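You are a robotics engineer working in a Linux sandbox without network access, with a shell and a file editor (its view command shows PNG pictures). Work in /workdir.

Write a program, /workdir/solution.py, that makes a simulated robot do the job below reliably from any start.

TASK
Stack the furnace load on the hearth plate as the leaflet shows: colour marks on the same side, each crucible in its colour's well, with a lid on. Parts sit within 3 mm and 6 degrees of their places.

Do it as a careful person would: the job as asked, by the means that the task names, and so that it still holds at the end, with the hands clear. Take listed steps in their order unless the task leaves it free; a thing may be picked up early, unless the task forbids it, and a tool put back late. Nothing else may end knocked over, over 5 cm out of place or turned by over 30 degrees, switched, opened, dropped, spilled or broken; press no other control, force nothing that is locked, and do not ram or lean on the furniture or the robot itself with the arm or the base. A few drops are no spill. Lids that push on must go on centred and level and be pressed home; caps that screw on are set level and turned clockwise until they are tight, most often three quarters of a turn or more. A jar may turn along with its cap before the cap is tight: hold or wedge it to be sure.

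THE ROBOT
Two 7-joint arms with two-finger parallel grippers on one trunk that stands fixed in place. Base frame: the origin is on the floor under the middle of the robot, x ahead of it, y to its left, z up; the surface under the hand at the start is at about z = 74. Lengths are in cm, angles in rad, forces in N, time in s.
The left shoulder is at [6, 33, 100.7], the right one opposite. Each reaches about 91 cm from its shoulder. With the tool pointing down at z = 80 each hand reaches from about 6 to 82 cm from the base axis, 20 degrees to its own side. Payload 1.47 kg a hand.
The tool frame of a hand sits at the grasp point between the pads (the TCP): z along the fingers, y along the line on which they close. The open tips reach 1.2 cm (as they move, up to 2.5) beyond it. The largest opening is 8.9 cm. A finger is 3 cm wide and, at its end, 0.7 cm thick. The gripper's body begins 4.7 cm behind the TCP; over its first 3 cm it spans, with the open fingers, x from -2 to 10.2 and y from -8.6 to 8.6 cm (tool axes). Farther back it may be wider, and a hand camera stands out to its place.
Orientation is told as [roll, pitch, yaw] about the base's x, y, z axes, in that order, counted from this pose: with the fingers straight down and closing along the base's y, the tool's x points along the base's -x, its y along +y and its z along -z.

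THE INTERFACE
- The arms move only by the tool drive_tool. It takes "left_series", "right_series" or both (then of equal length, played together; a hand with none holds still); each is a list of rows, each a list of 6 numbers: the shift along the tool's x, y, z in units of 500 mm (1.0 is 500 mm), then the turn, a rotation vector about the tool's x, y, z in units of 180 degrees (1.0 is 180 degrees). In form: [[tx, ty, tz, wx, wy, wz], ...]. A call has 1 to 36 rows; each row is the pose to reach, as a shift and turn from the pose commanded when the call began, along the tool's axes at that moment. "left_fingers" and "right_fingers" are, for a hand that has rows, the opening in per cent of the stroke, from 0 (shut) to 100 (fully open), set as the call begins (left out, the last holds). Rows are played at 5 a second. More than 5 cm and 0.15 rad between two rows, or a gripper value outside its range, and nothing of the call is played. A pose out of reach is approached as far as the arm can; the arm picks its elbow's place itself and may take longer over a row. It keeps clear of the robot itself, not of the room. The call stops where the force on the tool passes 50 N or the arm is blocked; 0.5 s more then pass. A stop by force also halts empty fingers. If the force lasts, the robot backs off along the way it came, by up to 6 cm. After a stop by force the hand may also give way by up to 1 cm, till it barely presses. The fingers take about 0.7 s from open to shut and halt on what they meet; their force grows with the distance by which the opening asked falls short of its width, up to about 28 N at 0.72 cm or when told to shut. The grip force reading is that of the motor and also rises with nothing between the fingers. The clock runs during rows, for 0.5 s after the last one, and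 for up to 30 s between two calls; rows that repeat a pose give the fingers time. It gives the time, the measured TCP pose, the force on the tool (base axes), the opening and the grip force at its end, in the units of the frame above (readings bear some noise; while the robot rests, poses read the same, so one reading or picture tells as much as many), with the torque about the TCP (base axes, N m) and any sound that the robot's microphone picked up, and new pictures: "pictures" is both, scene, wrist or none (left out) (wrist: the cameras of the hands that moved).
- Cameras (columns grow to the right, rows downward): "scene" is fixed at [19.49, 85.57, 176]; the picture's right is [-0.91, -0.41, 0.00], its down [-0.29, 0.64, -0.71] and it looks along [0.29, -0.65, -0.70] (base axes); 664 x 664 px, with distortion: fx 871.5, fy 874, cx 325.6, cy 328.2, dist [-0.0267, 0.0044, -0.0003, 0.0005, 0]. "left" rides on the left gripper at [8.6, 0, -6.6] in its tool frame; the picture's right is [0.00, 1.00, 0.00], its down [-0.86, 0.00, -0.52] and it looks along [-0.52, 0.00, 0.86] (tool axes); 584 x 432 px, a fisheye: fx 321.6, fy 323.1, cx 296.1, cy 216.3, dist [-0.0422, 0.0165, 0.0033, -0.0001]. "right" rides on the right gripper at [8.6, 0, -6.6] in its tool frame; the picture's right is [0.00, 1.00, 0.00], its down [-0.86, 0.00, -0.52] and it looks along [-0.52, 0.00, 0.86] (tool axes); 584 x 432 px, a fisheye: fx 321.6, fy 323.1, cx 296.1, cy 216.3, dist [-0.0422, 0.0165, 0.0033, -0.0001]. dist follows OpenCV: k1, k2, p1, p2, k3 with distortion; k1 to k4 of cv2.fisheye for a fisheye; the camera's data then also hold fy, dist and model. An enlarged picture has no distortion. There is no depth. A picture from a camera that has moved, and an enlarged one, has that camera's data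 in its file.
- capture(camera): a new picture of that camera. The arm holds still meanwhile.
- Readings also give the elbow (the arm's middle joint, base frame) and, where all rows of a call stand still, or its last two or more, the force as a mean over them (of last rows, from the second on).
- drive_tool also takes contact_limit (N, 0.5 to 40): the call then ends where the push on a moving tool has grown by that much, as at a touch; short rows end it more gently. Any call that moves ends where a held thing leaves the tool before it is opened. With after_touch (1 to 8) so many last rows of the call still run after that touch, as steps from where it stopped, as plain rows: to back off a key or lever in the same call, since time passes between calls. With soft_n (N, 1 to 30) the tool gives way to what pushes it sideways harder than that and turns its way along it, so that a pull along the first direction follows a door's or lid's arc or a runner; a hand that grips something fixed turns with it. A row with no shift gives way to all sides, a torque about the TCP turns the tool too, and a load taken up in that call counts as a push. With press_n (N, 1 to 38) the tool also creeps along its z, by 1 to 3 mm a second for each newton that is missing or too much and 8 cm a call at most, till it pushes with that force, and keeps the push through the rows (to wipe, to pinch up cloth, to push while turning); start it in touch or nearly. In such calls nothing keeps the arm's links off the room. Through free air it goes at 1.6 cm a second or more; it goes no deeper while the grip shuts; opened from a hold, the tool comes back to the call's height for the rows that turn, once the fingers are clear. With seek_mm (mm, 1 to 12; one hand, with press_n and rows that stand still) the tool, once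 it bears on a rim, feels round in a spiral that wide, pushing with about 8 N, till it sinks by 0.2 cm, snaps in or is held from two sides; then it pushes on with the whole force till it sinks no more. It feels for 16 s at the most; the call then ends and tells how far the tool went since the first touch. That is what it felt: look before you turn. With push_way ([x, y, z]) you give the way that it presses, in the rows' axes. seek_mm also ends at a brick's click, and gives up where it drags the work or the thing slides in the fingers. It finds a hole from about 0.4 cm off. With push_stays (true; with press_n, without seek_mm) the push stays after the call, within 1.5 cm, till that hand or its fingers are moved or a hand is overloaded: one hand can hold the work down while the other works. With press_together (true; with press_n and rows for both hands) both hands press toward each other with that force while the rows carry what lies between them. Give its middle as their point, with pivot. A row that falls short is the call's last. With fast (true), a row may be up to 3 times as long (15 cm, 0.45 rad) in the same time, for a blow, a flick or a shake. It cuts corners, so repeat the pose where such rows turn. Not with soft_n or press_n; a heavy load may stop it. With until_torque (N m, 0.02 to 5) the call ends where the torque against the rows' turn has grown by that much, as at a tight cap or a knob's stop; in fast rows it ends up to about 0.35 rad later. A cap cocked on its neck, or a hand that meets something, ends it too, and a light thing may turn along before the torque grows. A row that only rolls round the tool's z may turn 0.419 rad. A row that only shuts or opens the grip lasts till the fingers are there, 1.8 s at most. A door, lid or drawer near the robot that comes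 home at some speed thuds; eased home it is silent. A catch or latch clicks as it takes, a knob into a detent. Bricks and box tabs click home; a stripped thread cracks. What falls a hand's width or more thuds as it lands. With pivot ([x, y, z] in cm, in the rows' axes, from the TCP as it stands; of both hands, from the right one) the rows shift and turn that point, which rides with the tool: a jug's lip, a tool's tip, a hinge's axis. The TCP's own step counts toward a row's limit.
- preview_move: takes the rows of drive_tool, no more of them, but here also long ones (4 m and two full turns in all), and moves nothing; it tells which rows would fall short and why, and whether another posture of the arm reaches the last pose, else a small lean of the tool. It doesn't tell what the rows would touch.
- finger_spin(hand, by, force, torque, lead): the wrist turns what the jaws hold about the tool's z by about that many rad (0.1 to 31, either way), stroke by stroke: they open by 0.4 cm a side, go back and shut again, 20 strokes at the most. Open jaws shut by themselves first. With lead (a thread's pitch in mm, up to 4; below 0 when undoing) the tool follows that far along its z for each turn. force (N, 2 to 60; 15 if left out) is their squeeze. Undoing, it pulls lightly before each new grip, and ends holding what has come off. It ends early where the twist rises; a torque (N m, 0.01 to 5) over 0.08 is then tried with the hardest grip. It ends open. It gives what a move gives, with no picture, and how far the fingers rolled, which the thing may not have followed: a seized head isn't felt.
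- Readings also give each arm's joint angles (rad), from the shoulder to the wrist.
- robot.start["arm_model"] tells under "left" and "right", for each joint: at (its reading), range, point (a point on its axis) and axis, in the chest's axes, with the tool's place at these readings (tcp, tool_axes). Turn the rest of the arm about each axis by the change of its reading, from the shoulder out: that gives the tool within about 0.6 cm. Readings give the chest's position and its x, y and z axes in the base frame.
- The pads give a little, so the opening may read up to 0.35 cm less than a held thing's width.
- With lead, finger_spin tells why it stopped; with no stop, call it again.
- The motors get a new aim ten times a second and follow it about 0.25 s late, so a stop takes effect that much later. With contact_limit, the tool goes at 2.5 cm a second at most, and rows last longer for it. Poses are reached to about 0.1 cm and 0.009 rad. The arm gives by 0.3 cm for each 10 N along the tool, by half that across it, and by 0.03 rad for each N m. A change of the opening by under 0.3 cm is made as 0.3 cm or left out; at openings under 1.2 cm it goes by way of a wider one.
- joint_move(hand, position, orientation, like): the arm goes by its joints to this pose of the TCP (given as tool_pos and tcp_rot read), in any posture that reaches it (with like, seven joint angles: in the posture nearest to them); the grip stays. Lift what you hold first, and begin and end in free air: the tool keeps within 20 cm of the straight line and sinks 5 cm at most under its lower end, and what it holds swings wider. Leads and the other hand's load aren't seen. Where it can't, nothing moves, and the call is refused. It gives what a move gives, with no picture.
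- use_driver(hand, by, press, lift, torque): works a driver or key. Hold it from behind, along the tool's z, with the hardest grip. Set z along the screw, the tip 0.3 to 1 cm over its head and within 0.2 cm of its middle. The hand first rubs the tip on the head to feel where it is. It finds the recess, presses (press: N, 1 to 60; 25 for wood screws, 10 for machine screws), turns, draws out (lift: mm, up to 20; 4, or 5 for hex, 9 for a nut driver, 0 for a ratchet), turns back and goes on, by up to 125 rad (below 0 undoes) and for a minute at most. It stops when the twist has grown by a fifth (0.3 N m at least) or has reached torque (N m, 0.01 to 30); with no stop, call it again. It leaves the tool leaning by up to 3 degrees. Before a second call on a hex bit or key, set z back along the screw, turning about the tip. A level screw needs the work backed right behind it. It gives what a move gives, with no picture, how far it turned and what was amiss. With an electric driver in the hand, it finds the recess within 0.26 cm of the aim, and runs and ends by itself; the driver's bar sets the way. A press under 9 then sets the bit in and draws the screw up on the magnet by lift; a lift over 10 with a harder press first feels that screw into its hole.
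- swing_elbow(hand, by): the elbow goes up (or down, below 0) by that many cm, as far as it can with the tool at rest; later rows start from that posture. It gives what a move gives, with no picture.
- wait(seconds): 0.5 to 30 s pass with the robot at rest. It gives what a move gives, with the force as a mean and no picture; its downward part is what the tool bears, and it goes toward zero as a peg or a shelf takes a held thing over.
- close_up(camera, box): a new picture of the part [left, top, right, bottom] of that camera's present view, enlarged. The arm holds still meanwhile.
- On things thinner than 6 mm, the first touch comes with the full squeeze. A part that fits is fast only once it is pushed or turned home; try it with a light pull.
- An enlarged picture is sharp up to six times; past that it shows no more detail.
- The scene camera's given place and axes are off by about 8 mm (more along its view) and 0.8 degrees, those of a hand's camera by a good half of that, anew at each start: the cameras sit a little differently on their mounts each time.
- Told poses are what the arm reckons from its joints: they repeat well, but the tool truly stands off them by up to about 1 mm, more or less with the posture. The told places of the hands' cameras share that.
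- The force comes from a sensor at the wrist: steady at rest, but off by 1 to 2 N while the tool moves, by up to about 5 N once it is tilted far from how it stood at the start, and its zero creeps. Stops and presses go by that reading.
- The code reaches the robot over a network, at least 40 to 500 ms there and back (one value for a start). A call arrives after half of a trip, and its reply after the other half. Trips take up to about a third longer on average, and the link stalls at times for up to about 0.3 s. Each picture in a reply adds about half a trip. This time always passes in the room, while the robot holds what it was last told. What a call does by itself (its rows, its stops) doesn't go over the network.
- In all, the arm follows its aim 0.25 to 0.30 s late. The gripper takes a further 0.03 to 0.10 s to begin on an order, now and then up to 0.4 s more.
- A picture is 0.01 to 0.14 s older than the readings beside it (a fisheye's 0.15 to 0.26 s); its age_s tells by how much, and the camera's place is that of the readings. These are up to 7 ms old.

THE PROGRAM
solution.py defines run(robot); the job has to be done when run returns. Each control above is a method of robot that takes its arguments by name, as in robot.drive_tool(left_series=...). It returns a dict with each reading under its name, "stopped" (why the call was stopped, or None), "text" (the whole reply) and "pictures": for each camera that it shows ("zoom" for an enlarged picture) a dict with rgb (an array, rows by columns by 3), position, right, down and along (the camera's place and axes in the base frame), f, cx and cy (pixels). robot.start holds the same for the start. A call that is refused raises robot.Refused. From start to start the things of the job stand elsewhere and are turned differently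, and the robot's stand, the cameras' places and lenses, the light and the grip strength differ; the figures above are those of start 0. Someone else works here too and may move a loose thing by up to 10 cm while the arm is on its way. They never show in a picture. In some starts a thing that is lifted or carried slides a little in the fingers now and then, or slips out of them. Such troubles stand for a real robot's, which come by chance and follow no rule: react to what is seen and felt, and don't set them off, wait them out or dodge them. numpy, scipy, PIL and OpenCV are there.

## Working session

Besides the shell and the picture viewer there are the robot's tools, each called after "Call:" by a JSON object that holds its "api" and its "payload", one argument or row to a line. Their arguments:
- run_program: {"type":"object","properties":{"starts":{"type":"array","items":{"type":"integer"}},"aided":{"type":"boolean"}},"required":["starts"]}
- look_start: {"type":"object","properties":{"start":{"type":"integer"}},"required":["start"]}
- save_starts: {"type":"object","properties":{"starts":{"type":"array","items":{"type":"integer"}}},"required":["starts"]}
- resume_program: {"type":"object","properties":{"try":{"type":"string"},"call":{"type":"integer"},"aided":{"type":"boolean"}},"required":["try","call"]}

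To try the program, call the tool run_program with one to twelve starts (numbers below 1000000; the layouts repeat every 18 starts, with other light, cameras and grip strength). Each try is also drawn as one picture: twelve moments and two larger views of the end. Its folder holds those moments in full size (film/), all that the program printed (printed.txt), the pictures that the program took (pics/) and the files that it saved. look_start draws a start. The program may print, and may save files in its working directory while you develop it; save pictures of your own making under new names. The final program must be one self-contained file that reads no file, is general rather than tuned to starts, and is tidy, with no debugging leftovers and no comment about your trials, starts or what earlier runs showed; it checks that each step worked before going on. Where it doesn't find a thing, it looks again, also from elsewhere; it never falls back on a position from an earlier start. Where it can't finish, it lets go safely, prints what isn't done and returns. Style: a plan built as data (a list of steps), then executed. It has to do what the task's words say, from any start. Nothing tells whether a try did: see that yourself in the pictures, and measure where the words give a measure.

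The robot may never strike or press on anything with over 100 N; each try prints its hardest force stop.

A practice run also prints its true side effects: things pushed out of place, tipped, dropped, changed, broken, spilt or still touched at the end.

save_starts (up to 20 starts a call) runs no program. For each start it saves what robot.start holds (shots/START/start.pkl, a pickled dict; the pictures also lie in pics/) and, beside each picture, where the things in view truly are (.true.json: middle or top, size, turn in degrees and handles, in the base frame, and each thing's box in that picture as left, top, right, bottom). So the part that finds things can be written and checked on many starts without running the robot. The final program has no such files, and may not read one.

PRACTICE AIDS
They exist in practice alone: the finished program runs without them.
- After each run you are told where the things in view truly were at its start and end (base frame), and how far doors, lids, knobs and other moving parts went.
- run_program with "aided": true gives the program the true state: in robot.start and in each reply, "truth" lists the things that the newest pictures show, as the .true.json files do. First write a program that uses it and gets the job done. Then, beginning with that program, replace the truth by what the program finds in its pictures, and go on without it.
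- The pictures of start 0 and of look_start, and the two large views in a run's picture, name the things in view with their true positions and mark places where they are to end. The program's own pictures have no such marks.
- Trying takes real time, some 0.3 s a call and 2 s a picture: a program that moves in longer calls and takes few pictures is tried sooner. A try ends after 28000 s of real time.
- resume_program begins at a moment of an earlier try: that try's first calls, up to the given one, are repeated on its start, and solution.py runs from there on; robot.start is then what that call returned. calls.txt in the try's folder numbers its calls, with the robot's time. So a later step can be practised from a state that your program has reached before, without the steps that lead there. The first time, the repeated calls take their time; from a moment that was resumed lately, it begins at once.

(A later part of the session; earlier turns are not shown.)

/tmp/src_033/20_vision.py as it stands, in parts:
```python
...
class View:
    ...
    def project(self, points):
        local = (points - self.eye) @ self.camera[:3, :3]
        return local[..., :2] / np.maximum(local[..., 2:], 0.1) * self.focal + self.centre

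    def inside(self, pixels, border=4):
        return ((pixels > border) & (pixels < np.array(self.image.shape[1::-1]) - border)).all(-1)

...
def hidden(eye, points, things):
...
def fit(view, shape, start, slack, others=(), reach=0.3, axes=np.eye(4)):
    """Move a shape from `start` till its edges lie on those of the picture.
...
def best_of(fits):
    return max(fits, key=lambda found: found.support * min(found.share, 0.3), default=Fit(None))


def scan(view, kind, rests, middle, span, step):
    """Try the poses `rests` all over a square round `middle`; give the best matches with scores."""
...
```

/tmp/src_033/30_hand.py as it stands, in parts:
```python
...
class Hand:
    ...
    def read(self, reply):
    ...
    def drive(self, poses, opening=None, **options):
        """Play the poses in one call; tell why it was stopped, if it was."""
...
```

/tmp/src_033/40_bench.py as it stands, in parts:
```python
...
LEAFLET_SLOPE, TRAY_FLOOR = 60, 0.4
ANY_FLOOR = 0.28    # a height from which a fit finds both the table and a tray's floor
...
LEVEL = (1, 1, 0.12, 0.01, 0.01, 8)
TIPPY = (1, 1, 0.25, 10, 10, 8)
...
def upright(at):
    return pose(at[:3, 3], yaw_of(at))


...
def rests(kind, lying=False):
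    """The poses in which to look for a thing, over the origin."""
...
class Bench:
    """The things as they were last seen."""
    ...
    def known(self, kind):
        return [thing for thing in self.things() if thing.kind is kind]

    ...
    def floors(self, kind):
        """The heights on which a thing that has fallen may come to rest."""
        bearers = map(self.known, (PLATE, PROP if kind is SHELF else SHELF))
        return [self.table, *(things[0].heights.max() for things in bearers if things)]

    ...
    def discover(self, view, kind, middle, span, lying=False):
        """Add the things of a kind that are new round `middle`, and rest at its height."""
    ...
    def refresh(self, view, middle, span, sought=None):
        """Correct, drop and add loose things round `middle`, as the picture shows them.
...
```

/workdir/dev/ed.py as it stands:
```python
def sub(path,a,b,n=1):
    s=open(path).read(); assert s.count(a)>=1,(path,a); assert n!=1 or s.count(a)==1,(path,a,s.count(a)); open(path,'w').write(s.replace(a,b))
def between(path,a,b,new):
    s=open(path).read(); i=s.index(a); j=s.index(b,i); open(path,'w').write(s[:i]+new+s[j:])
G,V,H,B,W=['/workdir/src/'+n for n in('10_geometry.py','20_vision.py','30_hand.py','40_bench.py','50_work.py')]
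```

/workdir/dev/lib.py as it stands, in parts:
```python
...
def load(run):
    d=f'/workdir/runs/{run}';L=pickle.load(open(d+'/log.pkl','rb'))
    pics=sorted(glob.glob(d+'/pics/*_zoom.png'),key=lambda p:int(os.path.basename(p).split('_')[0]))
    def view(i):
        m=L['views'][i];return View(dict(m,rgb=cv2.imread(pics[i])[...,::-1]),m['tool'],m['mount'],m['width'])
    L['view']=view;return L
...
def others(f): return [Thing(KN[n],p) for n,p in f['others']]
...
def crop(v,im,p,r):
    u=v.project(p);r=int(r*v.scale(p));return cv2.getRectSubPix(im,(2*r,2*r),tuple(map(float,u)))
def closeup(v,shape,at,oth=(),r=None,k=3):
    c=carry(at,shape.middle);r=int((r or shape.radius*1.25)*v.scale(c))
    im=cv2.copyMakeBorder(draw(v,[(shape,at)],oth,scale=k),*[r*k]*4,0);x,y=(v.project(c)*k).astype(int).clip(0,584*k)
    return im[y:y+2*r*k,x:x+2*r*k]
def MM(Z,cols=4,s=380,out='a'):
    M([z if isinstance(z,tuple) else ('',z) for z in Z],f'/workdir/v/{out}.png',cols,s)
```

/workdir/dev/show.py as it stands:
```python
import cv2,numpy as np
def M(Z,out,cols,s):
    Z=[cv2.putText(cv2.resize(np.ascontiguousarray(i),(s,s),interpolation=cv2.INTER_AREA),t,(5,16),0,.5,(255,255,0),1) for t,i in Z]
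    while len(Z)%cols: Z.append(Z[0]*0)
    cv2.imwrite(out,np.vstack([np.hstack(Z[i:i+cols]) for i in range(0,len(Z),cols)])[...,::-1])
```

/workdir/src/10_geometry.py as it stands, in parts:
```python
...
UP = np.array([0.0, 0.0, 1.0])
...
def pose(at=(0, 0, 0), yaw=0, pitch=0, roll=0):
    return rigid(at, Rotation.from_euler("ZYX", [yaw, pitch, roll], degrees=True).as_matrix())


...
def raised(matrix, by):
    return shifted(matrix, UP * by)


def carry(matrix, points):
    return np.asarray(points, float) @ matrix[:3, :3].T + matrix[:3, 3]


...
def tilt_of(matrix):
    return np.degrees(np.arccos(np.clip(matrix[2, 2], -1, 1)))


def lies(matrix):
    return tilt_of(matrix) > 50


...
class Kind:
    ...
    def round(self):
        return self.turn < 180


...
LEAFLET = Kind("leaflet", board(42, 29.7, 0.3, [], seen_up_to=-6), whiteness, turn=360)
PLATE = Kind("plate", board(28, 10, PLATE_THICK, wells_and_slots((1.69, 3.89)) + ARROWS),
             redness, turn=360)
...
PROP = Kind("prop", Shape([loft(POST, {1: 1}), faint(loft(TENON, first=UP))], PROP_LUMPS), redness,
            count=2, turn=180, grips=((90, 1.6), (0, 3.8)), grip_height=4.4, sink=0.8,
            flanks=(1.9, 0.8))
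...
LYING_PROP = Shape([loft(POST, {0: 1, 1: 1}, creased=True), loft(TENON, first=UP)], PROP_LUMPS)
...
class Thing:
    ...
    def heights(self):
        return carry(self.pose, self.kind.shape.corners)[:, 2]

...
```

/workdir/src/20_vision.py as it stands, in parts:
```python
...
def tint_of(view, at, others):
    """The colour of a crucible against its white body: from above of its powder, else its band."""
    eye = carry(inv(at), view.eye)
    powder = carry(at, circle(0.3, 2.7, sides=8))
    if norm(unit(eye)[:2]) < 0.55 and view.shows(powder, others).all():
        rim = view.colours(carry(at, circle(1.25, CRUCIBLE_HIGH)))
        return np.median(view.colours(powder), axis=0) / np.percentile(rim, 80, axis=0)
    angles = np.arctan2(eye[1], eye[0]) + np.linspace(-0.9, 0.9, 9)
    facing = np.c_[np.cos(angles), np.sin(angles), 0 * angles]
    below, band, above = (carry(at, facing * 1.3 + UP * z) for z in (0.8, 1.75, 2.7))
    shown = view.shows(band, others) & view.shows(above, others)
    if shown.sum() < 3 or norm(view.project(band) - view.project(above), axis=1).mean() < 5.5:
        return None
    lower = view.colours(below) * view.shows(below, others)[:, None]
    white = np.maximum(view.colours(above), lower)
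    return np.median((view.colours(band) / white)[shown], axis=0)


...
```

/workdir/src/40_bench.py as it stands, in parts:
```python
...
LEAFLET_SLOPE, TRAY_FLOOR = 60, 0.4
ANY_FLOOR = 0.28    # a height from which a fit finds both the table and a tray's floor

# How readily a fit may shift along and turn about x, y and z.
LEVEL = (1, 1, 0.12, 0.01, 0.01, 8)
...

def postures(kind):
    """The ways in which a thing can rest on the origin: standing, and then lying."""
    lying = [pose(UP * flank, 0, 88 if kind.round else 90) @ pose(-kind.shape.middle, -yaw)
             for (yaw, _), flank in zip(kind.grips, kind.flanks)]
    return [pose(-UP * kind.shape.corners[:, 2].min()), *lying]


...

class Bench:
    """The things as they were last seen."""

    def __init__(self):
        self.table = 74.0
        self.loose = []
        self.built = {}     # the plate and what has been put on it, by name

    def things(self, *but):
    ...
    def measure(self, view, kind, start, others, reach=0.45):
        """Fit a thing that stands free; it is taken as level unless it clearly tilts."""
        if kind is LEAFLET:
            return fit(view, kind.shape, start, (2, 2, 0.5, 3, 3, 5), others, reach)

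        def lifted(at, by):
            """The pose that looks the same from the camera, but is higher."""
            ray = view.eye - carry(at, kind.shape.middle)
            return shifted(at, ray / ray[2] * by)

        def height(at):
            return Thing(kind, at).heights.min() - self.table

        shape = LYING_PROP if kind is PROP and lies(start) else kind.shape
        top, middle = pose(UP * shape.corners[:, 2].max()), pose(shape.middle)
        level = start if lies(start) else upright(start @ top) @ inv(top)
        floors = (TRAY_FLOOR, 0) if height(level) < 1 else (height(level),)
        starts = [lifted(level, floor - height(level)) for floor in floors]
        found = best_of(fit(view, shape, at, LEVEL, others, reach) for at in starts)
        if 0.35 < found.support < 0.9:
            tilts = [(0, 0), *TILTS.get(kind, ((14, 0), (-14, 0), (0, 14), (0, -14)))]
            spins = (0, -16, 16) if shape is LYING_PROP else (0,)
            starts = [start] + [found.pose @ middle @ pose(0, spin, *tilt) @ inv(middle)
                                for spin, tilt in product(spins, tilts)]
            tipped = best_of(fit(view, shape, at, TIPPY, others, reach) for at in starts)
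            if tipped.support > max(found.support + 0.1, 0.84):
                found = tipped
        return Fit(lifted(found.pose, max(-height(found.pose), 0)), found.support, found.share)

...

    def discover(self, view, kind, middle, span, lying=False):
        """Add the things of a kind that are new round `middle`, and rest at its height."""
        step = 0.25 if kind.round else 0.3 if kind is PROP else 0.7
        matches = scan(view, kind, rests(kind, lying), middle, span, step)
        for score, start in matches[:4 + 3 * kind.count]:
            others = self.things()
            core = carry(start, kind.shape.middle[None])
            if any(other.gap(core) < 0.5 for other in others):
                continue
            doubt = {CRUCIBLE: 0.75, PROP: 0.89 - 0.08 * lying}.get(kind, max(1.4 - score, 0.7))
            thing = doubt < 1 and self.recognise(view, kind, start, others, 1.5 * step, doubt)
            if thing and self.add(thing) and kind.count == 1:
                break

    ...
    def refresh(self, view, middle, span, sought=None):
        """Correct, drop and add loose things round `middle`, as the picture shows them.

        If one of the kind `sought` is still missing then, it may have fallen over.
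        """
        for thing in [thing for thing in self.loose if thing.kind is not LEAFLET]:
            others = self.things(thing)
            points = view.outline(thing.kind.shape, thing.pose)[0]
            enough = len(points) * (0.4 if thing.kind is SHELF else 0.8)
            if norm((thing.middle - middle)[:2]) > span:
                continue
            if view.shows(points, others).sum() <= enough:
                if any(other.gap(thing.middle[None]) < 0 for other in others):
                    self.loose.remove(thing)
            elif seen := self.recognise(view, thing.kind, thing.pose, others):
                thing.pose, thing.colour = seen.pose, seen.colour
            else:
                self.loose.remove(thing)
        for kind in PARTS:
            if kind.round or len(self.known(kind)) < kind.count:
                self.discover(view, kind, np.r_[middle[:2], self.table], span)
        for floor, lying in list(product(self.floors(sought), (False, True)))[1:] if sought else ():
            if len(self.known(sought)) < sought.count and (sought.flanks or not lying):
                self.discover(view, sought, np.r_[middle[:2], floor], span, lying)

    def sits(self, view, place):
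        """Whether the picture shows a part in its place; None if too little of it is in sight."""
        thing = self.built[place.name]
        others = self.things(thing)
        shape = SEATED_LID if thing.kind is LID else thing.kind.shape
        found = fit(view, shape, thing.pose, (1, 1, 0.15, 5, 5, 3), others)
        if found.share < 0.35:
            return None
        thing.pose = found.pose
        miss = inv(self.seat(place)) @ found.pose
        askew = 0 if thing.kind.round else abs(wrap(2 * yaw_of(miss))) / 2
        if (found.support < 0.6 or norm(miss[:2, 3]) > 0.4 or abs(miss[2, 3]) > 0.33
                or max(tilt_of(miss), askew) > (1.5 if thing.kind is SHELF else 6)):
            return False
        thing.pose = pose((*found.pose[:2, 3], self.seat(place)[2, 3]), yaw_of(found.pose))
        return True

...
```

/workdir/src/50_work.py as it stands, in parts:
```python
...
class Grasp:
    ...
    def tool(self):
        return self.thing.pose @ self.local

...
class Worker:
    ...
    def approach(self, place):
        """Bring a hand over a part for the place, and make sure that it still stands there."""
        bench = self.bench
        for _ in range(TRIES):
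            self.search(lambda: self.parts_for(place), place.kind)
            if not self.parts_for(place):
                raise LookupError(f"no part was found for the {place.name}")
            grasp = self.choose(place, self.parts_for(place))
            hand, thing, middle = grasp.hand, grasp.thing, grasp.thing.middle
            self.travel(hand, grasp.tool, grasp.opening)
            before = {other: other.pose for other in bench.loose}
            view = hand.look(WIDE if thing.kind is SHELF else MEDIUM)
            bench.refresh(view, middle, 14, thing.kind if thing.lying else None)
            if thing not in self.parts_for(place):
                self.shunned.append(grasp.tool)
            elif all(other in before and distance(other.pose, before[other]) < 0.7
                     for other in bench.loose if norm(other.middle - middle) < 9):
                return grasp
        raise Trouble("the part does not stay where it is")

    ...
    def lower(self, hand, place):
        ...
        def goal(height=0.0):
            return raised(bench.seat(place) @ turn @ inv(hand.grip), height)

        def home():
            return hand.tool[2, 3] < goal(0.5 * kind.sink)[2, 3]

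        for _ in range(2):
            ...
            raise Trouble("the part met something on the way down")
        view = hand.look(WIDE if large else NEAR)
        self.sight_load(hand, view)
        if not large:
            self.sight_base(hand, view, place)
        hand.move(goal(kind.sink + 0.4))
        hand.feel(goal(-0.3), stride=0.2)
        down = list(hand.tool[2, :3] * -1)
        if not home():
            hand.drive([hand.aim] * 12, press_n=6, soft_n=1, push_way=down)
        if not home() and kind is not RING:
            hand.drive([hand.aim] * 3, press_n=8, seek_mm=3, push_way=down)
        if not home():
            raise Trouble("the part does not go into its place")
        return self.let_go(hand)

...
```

View /workdir/v/a.png

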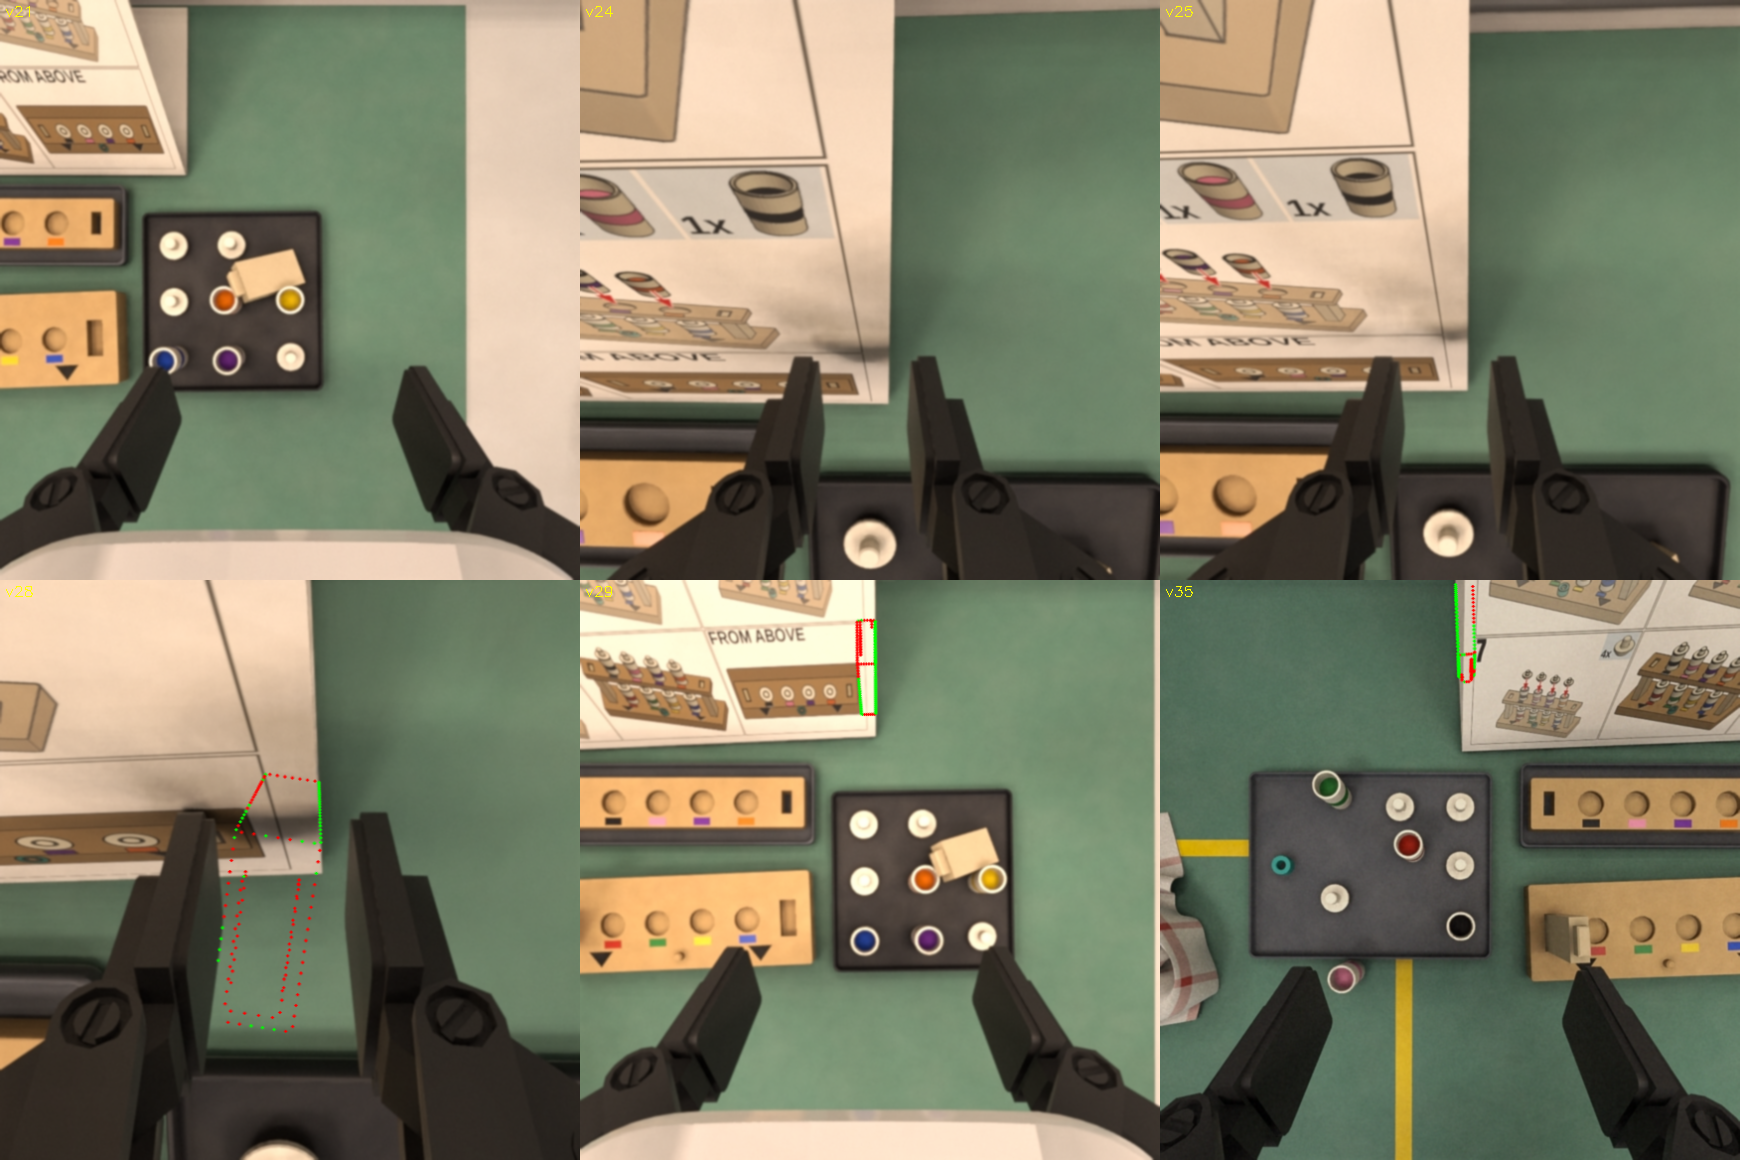

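```bash
cd /workdir; cat > dev/t79.py <<'E'
import sys; sys.path.insert(0,'dev')
from lib import *
L=load('033_start77123');Z=[]
for f in L['fits']:
    if f['kind']=='prop' and f['view']<14 and f['pose'][0,3]>80 and f['support']>.8: print(f['view'],f['pose'][:3,3],round(tilt_of(f['pose'])),round(f['support'],2),round(f['share'],2),[n for n,p in f['others'] if n=='leaflet'])
for n in range(21,36):
    F=[f for f in L['fits'] if f['view']==n and f['kind']=='prop' and norm(carry(f['pose'],PROP.shape.middle)[:2]-[70.5,-38.3])<3]
    F=sorted(F,key=lambda f:-f['support'])
    v=L['view'](n)
    for f in F[:3]: print(n,f['who'][:4],carry(f['pose'],PROP.shape.middle),round(tilt_of(f['pose'])),round(f['support'],2),round(f['share'],2))
    if F: Z.append((f'v{n}',closeup(v,LYING_PROP,F[0]['pose'],others(F[0]),r=7)))
    elif v.inside(v.project(np.array([70.5,-38.3,77])),30): Z.append((f'v{n} none',crop(v,v.image.clip(0,255).astype(np.uint8),np.array([70.5,-38.3,77]),7)))
v=L['view'](29)
for s,at in scan(v,PROP,rests(PROP,True),np.array([70,-38,74.2]),8,.3)[:5]: print(s,carry(at,PROP.shape.middle),at[:3,2])
MM(Z,4,400)
E
python3 dev/t79.py; grep -h "^ *[0-9.]* *prop \[" runs/03*/out.txt | awk '{print $3}' | tr -d '[' | sort -n | tail -5; for f in runs/03*/out.txt; do echo $(grep -c "^ *[0-9.]* *prop \[" $f) $(grep -c "^ *[0-9.]* *lid \[" $f) $(grep -c "^ *[0-9.]* *leaflet \[" $f); done | sort | uniq -c
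```

```text
13 [ 86.071 -28.35   74.431] 2 0.86 0.65 ['leaflet']
13 [ 86.125 -28.343  74.18 ] 3 0.87 0.61 ['leaflet']
13 [ 84.8   -28.356  74.281] 15 0.86 0.64 ['leaflet']
13 [ 87.431 -28.337  74.275] 13 0.89 0.64 ['leaflet']
29 ['measure', 'recognise', 'discover', 'refresh'] [ 70.356 -38.33   75.346] 88 0.74 0.71
29 ['measure', 'recognise', 'discover', 'refresh'] [ 70.296 -38.294  75.182] 102 0.74 0.65
29 ['measure', 'recognise', 'discover', 'refresh'] [ 70.378 -38.353  75.274] 89 0.73 0.71
30 ['measure', 'recognise', 'discover', 'refresh'] [ 70.634 -38.338  75.253] 87 0.73 0.75
30 ['measure', 'recognise', 'discover', 'refresh'] [ 70.721 -38.486  74.88 ] 89 0.72 0.76
30 ['measure', 'recognise', 'discover', 'refresh'] [ 70.935 -39.162  75.267] 93 0.72 0.77
32 ['measure', 'recognise', 'discover', 'refresh'] [ 69.125 -37.097  76.347] 89 0.55 0.65
32 ['measure', 'recognise', 'discover', 'refresh'] [ 68.6   -36.047  76.455] 95 0.55 0.83
32 ['measure', 'recognise', 'discover', 'refresh'] [ 69.123 -37.017  76.468] 88 0.54 0.78
34 ['measure', 'recognise', 'discover', 'refresh'] [ 71.326 -37.971  75.052] 79 0.79 0.9
34 ['measure', 'recognise', 'discover', 'refresh'] [ 71.324 -37.951  75.061] 77 0.78 0.9
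34 ['measure', 'recognise', 'discover', 'refresh'] [ 71.036 -37.999  74.969] 77 0.76 0.88
0.71701026 [ 70.9  -39.5   75.28] [ 0.309 -0.951  0.   ]
0.6936952 [ 69.4  -41.    76.38] [-0.914 -0.407  0.   ]
0.60136664 [ 71.5  -35.9   76.38] [-0.809 -0.588  0.   ]
0.5721067 [ 61.   -37.4   75.28] [ 0.105 -0.995  0.   ]
0.56362784 [ 69.7  -36.2   76.38] [ 0.809 -0.588  0.   ]
76.07
76.08
76.14
76.33
87.11
     47 2 8 1
      1 3 8 1
```

View /workdir/v/a.png

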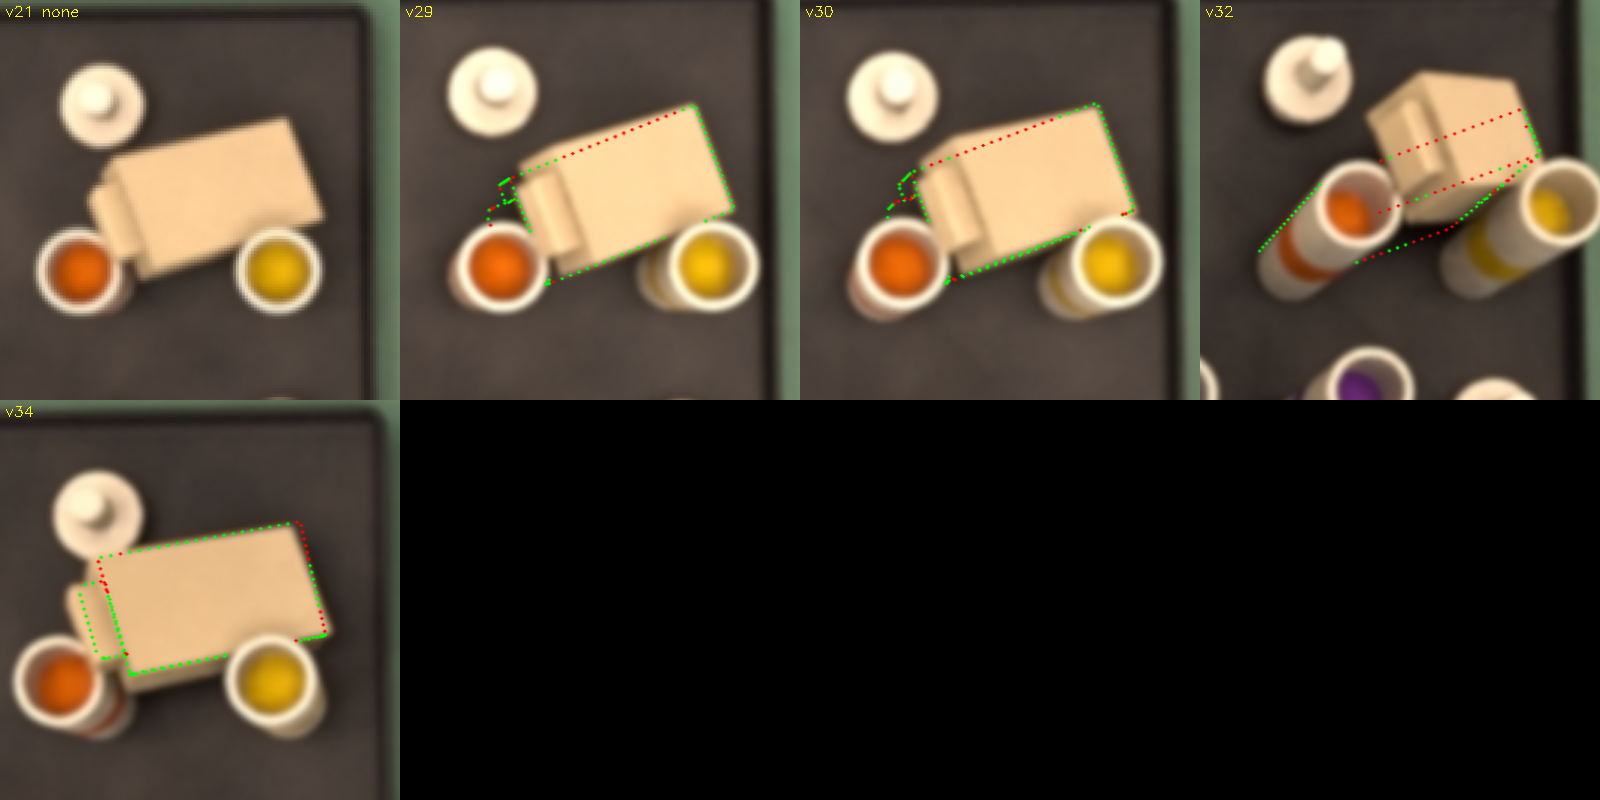

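```bash
cd /workdir; cat dev/inj_drop.py; python3 - <<'E'
import sys; sys.path.insert(0,'dev')
from ed import *
between(B,'def postures(kind):','class Bench:','''def grounded(kind, at):
    return raised(at, -Thing(kind, at).heights.min())


def postures(kind):
    """The ways in which a thing can rest on the origin: standing, and then lying."""
    lying = [pose(UP * flank, 0, 88 if kind.round else 90) @ pose(-kind.shape.middle, -yaw)
             for (yaw, _), flank in zip(kind.grips, kind.flanks)]
    return [grounded(kind, pose()), *lying]


def rests(kind, fallen=False):
    """The poses in which to look for a thing, over the origin."""
    if kind is LEAFLET:
        return [pose((0, 0, 0.2), yaw, 0, LEAFLET_SLOPE) @ pose((0, 14.85, 0))
                for yaw in range(-110, -65, 5)]
    standing, *lying = postures(kind)
    if fallen:
        leaning = [grounded(kind, pose(pitch=tilt) @ pose(-kind.shape.middle)) for tilt in LEANS]
        ways, yaws = lying + leaning, range(0, 360, 12)
    else:
        ways, yaws = [standing], [0] if kind.round else range(0, 180, 15 if kind is PROP else 5)
    return [pose((0, 0, 0 if kind is PLATE else ANY_FLOOR), yaw) @ way
            for way, yaw in product(ways, yaws)]


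''')
sub(B,'''ANY_FLOOR = 0.28    # a height from which a fit finds both the table and a tray's floor
''','''ANY_FLOOR = 0.28    # a height from which a fit finds both the table and a tray's floor
LEANS = (40, 62, 115)   # tilts at which a fallen part may rest against another
''')
sub(B,'''        shape = LYING_PROP if kind is PROP and lies(start) else kind.shape
        top, middle = pose(UP * shape.corners[:, 2].max()), pose(shape.middle)
        level = start if lies(start) else upright(start @ top) @ inv(top)
''','''        fallen = tilt_of(start) > 30
        leans = fallen and abs(tilt_of(start) - 90) > 10
        shape = LYING_PROP if kind is PROP and fallen else kind.shape
        top, middle = pose(UP * shape.corners[:, 2].max()), pose(shape.middle)
        level = start if fallen else upright(start @ top) @ inv(top)
''')
sub(B,'''        found = best_of(fit(view, shape, at, LEVEL, others, reach) for at in starts)
''','''        found = best_of(fit(view, shape, at, TIPPY if leans else LEVEL, others, reach)
                        for at in starts)
''')
sub(B,'''            return None
        colour = colour_of''','''            return None
        if hidden(view.eye, carry(found.pose, kind.shape.corners), self.known(LEAFLET)).any():
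            return None
        colour = colour_of''')
sub(B,'''        if (found.support < 0.6 or norm(miss[:2, 3]) > 0.4 or abs(miss[2, 3]) > 0.33
''','''        if (found.support < 0.6 or norm(miss[:2, 3]) > 0.4 or not -0.6 < miss[2, 3] < 0.33
''')
s=open(B).read()
s=s.replace('middle, span, lying=False):','middle, span, fallen=False):').replace('rests(kind, lying), middle','rests(kind, fallen), middle').replace('0.89 - 0.08 * lying}','0.89 - 0.08 * fallen}')
s=s.replace('''        for floor, lying in list(product(self.floors(sought), (False, True)))[1:] if sought else ():
            if len(self.known(sought)) < sought.count and (sought.flanks or not lying):
                self.discover(view, sought, np.r_[middle[:2], floor], span, lying)
''','''        elsewise = list(product(self.floors(sought), (False, True)))[1:] if sought else ()
        for floor, fallen in elsewise:
            if len(self.known(sought)) < sought.count and (sought.flanks or not fallen):
                self.discover(view, sought, np.r_[middle[:2], floor], span, fallen)
''')
open(B,'w').write(s)
sub(W,'''        def home():
            return hand.tool[2, 3] < goal(0.5 * kind.sink)[2, 3]
''','''        def home(margin=0.5):
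            return hand.tool[2, 3] < goal(margin * kind.sink)[2, 3]
''')
sub(W,'''        if not home():
            hand.drive([hand.aim] * 12''','''        if not home(0.3):
            hand.drive([hand.aim] * 12''')
sub(W,'bench.refresh(view, middle, 14, thing.kind if thing.lying else None)','bench.refresh(view, middle, 14, thing.kind if tilt_of(thing.pose) > 30 else None)')
E
cat > dev/t80.py <<'E'
import sys,time; sys.path.insert(0,'dev')
from lib import *
L=load('033_start77123');Z=[]
for n in (13,21,29,30,32,34,35):
    v=L['view'](n)
    f=[f for f in L['fits'] if f['view']==n and f['kind'] in ('prop','lid')][-1]
    b=Bench();b.table=74.17
    for t in others(f):
        if t.kind is PLATE: b.built['plate']=t
        elif t.kind is not PROP or t.pose[0,3]<65: b.loose.append(t)
    t0=time.time();old=list(b.loose)
    m=v.eye+v.camera[:3,2]*32
    b.discover(v,PROP,np.r_[m[:2],b.table],24);b.discover(v,PROP,np.r_[m[:2],b.table],24,True)
    new=[t for t in b.loose if t not in old]
    print(n,round(time.time()-t0,1),[(t.middle.round(1),round(tilt_of(t.pose)),round(t.heights.min(),2),round(fit(v,LYING_PROP,t.pose,LEVEL,old).support,2)) for t in new])
    for t in new: Z.append((f'v{n}',closeup(v,LYING_PROP,t.pose,old,r=7)))
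MM(Z,4,400)
E
python3 dev/t80.py
```

```text
# ======== fault injection: drop props and crucibles, tilted, at the top of the first lift
_inj = dict(rng=None, seen=set())
_mp = make_plan
def make_plan():
    plan = _mp()
    return [s for s in plan[:12] if s.name != 'firing ring'] + plan[-1:]
_lower = Worker.lower
def _drop(s, hand, place):
    rng = _inj['rng'] = _inj['rng'] or np.random.default_rng(int(abs(s.robot.start['left_tool_pos'][0]) * 1000))
    if place.name not in _inj['seen'] and place.name != 'second prop':
        _inj['seen'].add(place.name)
        yaw, pitch, roll = angles_of(hand.tool)
        a = rng.uniform(0, 7)
        at = hand.tool[:3, 3] + np.r_[rng.uniform(-2.5, 2.5, 2), 0]
        tool = hand.eased(raised(tool_pose(at, yaw, 8 + 16 * np.cos(a), 18 * np.sin(a)), 11), 1)
        s.travel(hand, tool)
        _p('!! INJECT drop', place.name, _ps(hand.load.pose))
        hand.load = None; hand.set_fingers(6); hand.set_fingers(0)
        raise Dropped('injected')
    return _lower(s, hand, place)
Worker.lower = _drop
def _execute(self, plan):
    failures = Counter()
    while step := next((step for step in plan if step.name not in self.done), None):
        try:
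            getattr(self, step.action)(*step.arguments)
            self.done.add(step.name)
        except (Trouble, LookupError, self.robot.Refused) as trouble:
            failures[step.name] += 6 if isinstance(trouble, LookupError) else 1
            if failures[step.name] >= 6: print('LOST', step.name, trouble); _p('!! LOST', step.name); self.done.add(step.name)
Worker.execute = _execute
STATIONS = STATIONS[:3]
13 48.9 [(array([ 73.9, -40.9,  78.4]), 0, np.float64(74.6), np.float64(0.91))]
21 39.4 []
29 45.9 []
30 48.1 []
32 35.8 []
34 33.2 [(array([ 70.8, -39.1,  76.5]), 117, np.float64(74.21), np.float64(0.84))]
35 41.1 []
```

View /workdir/v/a.png

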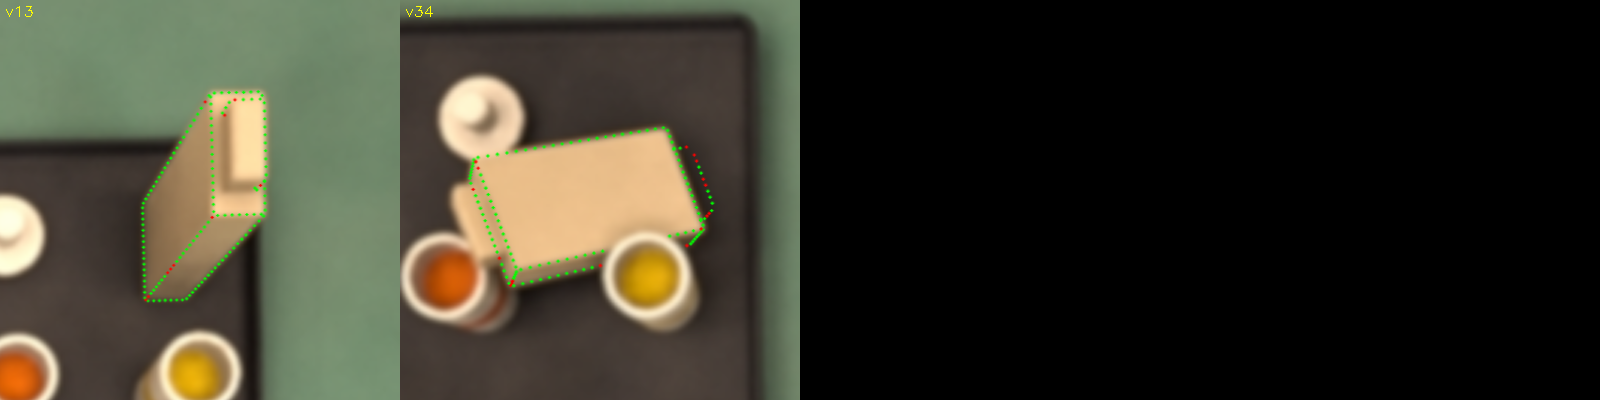

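```bash
cd /workdir && wc -l src/*.py && cat src/40_bench.py
```

```text
  357 src/10_geometry.py
   51 src/15_plan.py
  245 src/20_vision.py
  205 src/30_hand.py
  224 src/40_bench.py
  473 src/50_work.py
 1555 total


# ---------------------------------------------------------------- what stands where

PARTS = (SHELF, LEAFLET, PROP, CRUCIBLE, LID, RING)
LEAFLET_SLOPE, TRAY_FLOOR = 60, 0.4
ANY_FLOOR = 0.28    # a height from which a fit finds both the table and a tray's floor
LEANS = (40, 62, 115)   # tilts at which a fallen part may rest against another

# How readily a fit may shift along and turn about x, y and z.
LEVEL = (1, 1, 0.12, 0.01, 0.01, 8)
TIPPY = (1, 1, 0.25, 10, 10, 8)
HELD = (0.04, 0.04, 0.2, 0.5, 0.8, 0.5)
TILTS = {SHELF: ((0, 12), (0, -12), (0, 24), (0, -24), (4, 0), (-4, 0))}


def upright(at):
    return pose(at[:3, 3], yaw_of(at))


def turned_round(kind, at):
    """The poses in which a long thing fills about the same spot the other way round."""
    middles = [pose(carry(at, kind.shape.middle - UP * lower))
               for lower in ((0, 0.45) if kind is PROP else (0,))]
    return [middle @ pose(yaw=180) @ inv(middle) @ at for middle in middles]


def grounded(kind, at):
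    return raised(at, -Thing(kind, at).heights.min())


def postures(kind):
    """The ways in which a thing can rest on the origin: standing, and then lying."""
    lying = [pose(UP * flank, 0, 88 if kind.round else 90) @ pose(-kind.shape.middle, -yaw)
             for (yaw, _), flank in zip(kind.grips, kind.flanks)]
    return [grounded(kind, pose()), *lying]


def rests(kind, fallen=False):
    """The poses in which to look for a thing, over the origin."""
    if kind is LEAFLET:
        return [pose((0, 0, 0.2), yaw, 0, LEAFLET_SLOPE) @ pose((0, 14.85, 0))
                for yaw in range(-110, -65, 5)]
    standing, *lying = postures(kind)
    if fallen:
        leaning = [grounded(kind, pose(pitch=tilt) @ pose(-kind.shape.middle)) for tilt in LEANS]
        ways, yaws = lying + leaning, range(0, 360, 12)
    else:
        ways, yaws = [standing], [0] if kind.round else range(0, 180, 15 if kind is PROP else 5)
    return [pose((0, 0, 0 if kind is PLATE else ANY_FLOOR), yaw) @ way
            for way, yaw in product(ways, yaws)]


class Bench:
    """The things as they were last seen."""

    def __init__(self):
        self.table = 74.0
        self.loose = []
        self.built = {}     # the plate and what has been put on it, by name

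    def things(self, *but):
        return [thing for thing in [*self.built.values(), *self.loose] if thing not in but]

    def known(self, kind):
        return [thing for thing in self.things() if thing.kind is kind]

    def safe_level(self):
        """The height above which nothing is in the way."""
        return 1.6 + max([self.table + 8.1] + [thing.heights.max() for thing in self.things()
                                               if thing.kind is not LEAFLET])

    def seat(self, place):
        return self.built[place.base].pose @ place.seat

    def move_plate(self, to):
        """What stands on the plate moves along with it."""
        change = upright(to) @ inv(self.built["plate"].pose)
        for thing in self.built.values():
            thing.pose = change @ thing.pose

    def floors(self, kind):
        """The heights on which a thing that has fallen may come to rest."""
        bearers = map(self.known, (PLATE, PROP if kind is SHELF else SHELF))
        return [self.table, *(things[0].heights.max() for things in bearers if things)]

    def find_plate(self, view, middle):
        """Look for the plate where it was, then all round `middle`; tell whether it is there."""
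        plate = self.built.get("plate")
        matches = scan(view, PLATE, rests(PLATE), np.r_[middle, self.table], 20, 0.7)
        starts = [start @ pose(yaw=turn) for _, start in matches[:3] for turn in (0, 180)]
        fits = []
        for start in starts + [plate.pose] if plate else starts:
            riders = [Thing(thing.kind, start @ inv(plate.pose) @ thing.pose)
                      for thing in self.built.values() if thing is not plate]
            found = fit(view, PLATE.shape, start, (1, 1, 0.5, 0.5, 0.5, 8), riders, reach=1)
            if (found.support > 0.78 and found.share > 0.15
                    and painted(view, PLATE, found.pose, riders)
                    and not (riders and angle_between(found.pose, plate.pose) > 90)):
                fits.append(found)
        if fits:
            self.built.setdefault("plate", Thing(PLATE, np.eye(4)))
            self.move_plate(max(fits, key=lambda found: found.support).pose)
        return bool(fits)

    def measure(self, view, kind, start, others, reach=0.45):
        """Fit a thing that stands free; it is taken as level unless it clearly tilts."""
        if kind is LEAFLET:
            return fit(view, kind.shape, start, (2, 2, 0.5, 3, 3, 5), others, reach)

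        def lifted(at, by):
            """The pose that looks the same from the camera, but is higher."""
            ray = view.eye - carry(at, kind.shape.middle)
            return shifted(at, ray / ray[2] * by)

        def height(at):
            return Thing(kind, at).heights.min() - self.table

        fallen = tilt_of(start) > 30
        leans = fallen and abs(tilt_of(start) - 90) > 10
        shape = LYING_PROP if kind is PROP and fallen else kind.shape
        top, middle = pose(UP * shape.corners[:, 2].max()), pose(shape.middle)
        level = start if fallen else upright(start @ top) @ inv(top)
        floors = (TRAY_FLOOR, 0) if height(level) < 1 else (height(level),)
        starts = [lifted(level, floor - height(level)) for floor in floors]
        found = best_of(fit(view, shape, at, TIPPY if leans else LEVEL, others, reach)
                        for at in starts)
        if 0.35 < found.support < 0.9:
            tilts = [(0, 0), *TILTS.get(kind, ((14, 0), (-14, 0), (0, 14), (0, -14)))]
            spins = (0, -16, 16) if shape is LYING_PROP else (0,)
            starts = [start] + [found.pose @ middle @ pose(0, spin, *tilt) @ inv(middle)
                                for spin, tilt in product(spins, tilts)]
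            tipped = best_of(fit(view, shape, at, TIPPY, others, reach) for at in starts)
            if tipped.support > max(found.support + 0.1, 0.84):
                found = tipped
        return Fit(lifted(found.pose, max(-height(found.pose), 0)), found.support, found.share)

    def recognise(self, view, kind, start, others, reach=0.45, doubt=0.65):
        """The thing near that pose, if the picture bears one out."""
        starts = [start, *turned_round(kind, start)] if kind is SHELF or lies(start) else [start]
        fits = [self.measure(view, kind, at, others, reach) for at in starts]
        found = best_of(found for found in fits if painted(view, kind, found.pose, others))
        if found.support < doubt or found.share < (0.55 if kind.shape.radius < 5 else 0.25):
            return None
        if hidden(view.eye, carry(found.pose, kind.shape.corners), self.known(LEAFLET)).any():
            return None
        colour = colour_of(view, found.pose, others) if kind is CRUCIBLE else None
        return Thing(kind, found.pose, colour) if colour or kind is not CRUCIBLE else None

    def discover(self, view, kind, middle, span, fallen=False):
        """Add the things of a kind that are new round `middle`, and rest at its height."""
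        step = 0.25 if kind.round else 0.3 if kind is PROP else 0.7
        matches = scan(view, kind, rests(kind, fallen), middle, span, step)
        for score, start in matches[:4 + 3 * kind.count]:
            others = self.things()
            core = carry(start, kind.shape.middle[None])
            if any(other.gap(core) < 0.5 for other in others):
                continue
            doubt = {CRUCIBLE: 0.75, PROP: 0.89 - 0.08 * fallen}.get(kind, max(1.4 - score, 0.7))
            thing = doubt < 1 and self.recognise(view, kind, start, others, 1.5 * step, doubt)
            if thing and self.add(thing) and kind.count == 1:
                break

    def add(self, thing):
        """Note a loose thing. If it is the only one of its sort, it is no longer where it was."""
        twins = [old for old in self.known(thing.kind)
                 if old.colour == thing.colour and (thing.colour or thing.kind.count == 1)]
        if any(old not in self.loose for old in twins):
            return False
        self.loose = [old for old in self.loose if old not in twins] + [thing]
        return True

    def refresh(self, view, middle, span, sought=None):
        """Correct, drop and add loose things round `middle`, as the picture shows them.

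        If one of the kind `sought` is still missing then, it may have fallen over.
        """
        for thing in [thing for thing in self.loose if thing.kind is not LEAFLET]:
            others = self.things(thing)
            points = view.outline(thing.kind.shape, thing.pose)[0]
            enough = len(points) * (0.4 if thing.kind is SHELF else 0.8)
            if norm((thing.middle - middle)[:2]) > span:
                continue
            if view.shows(points, others).sum() <= enough:
                if any(other.gap(thing.middle[None]) < 0 for other in others):
                    self.loose.remove(thing)
            elif seen := self.recognise(view, thing.kind, thing.pose, others):
                thing.pose, thing.colour = seen.pose, seen.colour
            else:
                self.loose.remove(thing)
        for kind in PARTS:
            if kind.round or len(self.known(kind)) < kind.count:
                self.discover(view, kind, np.r_[middle[:2], self.table], span)
        elsewise = list(product(self.floors(sought), (False, True)))[1:] if sought else ()
        for floor, fallen in elsewise:
            if len(self.known(sought)) < sought.count and (sought.flanks or not fallen):
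                self.discover(view, sought, np.r_[middle[:2], floor], span, fallen)

    def sits(self, view, place):
        """Whether the picture shows a part in its place; None if too little of it is in sight."""
        thing = self.built[place.name]
        others = self.things(thing)
        shape = SEATED_LID if thing.kind is LID else thing.kind.shape
        found = fit(view, shape, thing.pose, (1, 1, 0.15, 5, 5, 3), others)
        if found.share < 0.35:
            return None
        thing.pose = found.pose
        miss = inv(self.seat(place)) @ found.pose
        askew = 0 if thing.kind.round else abs(wrap(2 * yaw_of(miss))) / 2
        if (found.support < 0.6 or norm(miss[:2, 3]) > 0.4 or not -0.6 < miss[2, 3] < 0.33
                or max(tilt_of(miss), askew) > (1.5 if thing.kind is SHELF else 6)):
            return False
        thing.pose = pose((*found.pose[:2, 3], self.seat(place)[2, 3]), yaw_of(found.pose))
        return True

    def spare_places(self, kind):
        """For each posture a free spot on the table, between the plate and the robot."""
        def room(place):
            skin = carry(self.seat(place), kind.shape.skin)
            return min(thing.gap(skin) for thing in self.things())

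        front = -12 * np.sign(self.built["plate"].pose[0, 1])
        return [max((Place("spare part", kind, "plate", shifted(posture, (x, front, -PLATE_THICK)))
                     for x in (0, 5, -5, 10, -10)), key=room) for posture in postures(kind)]
```

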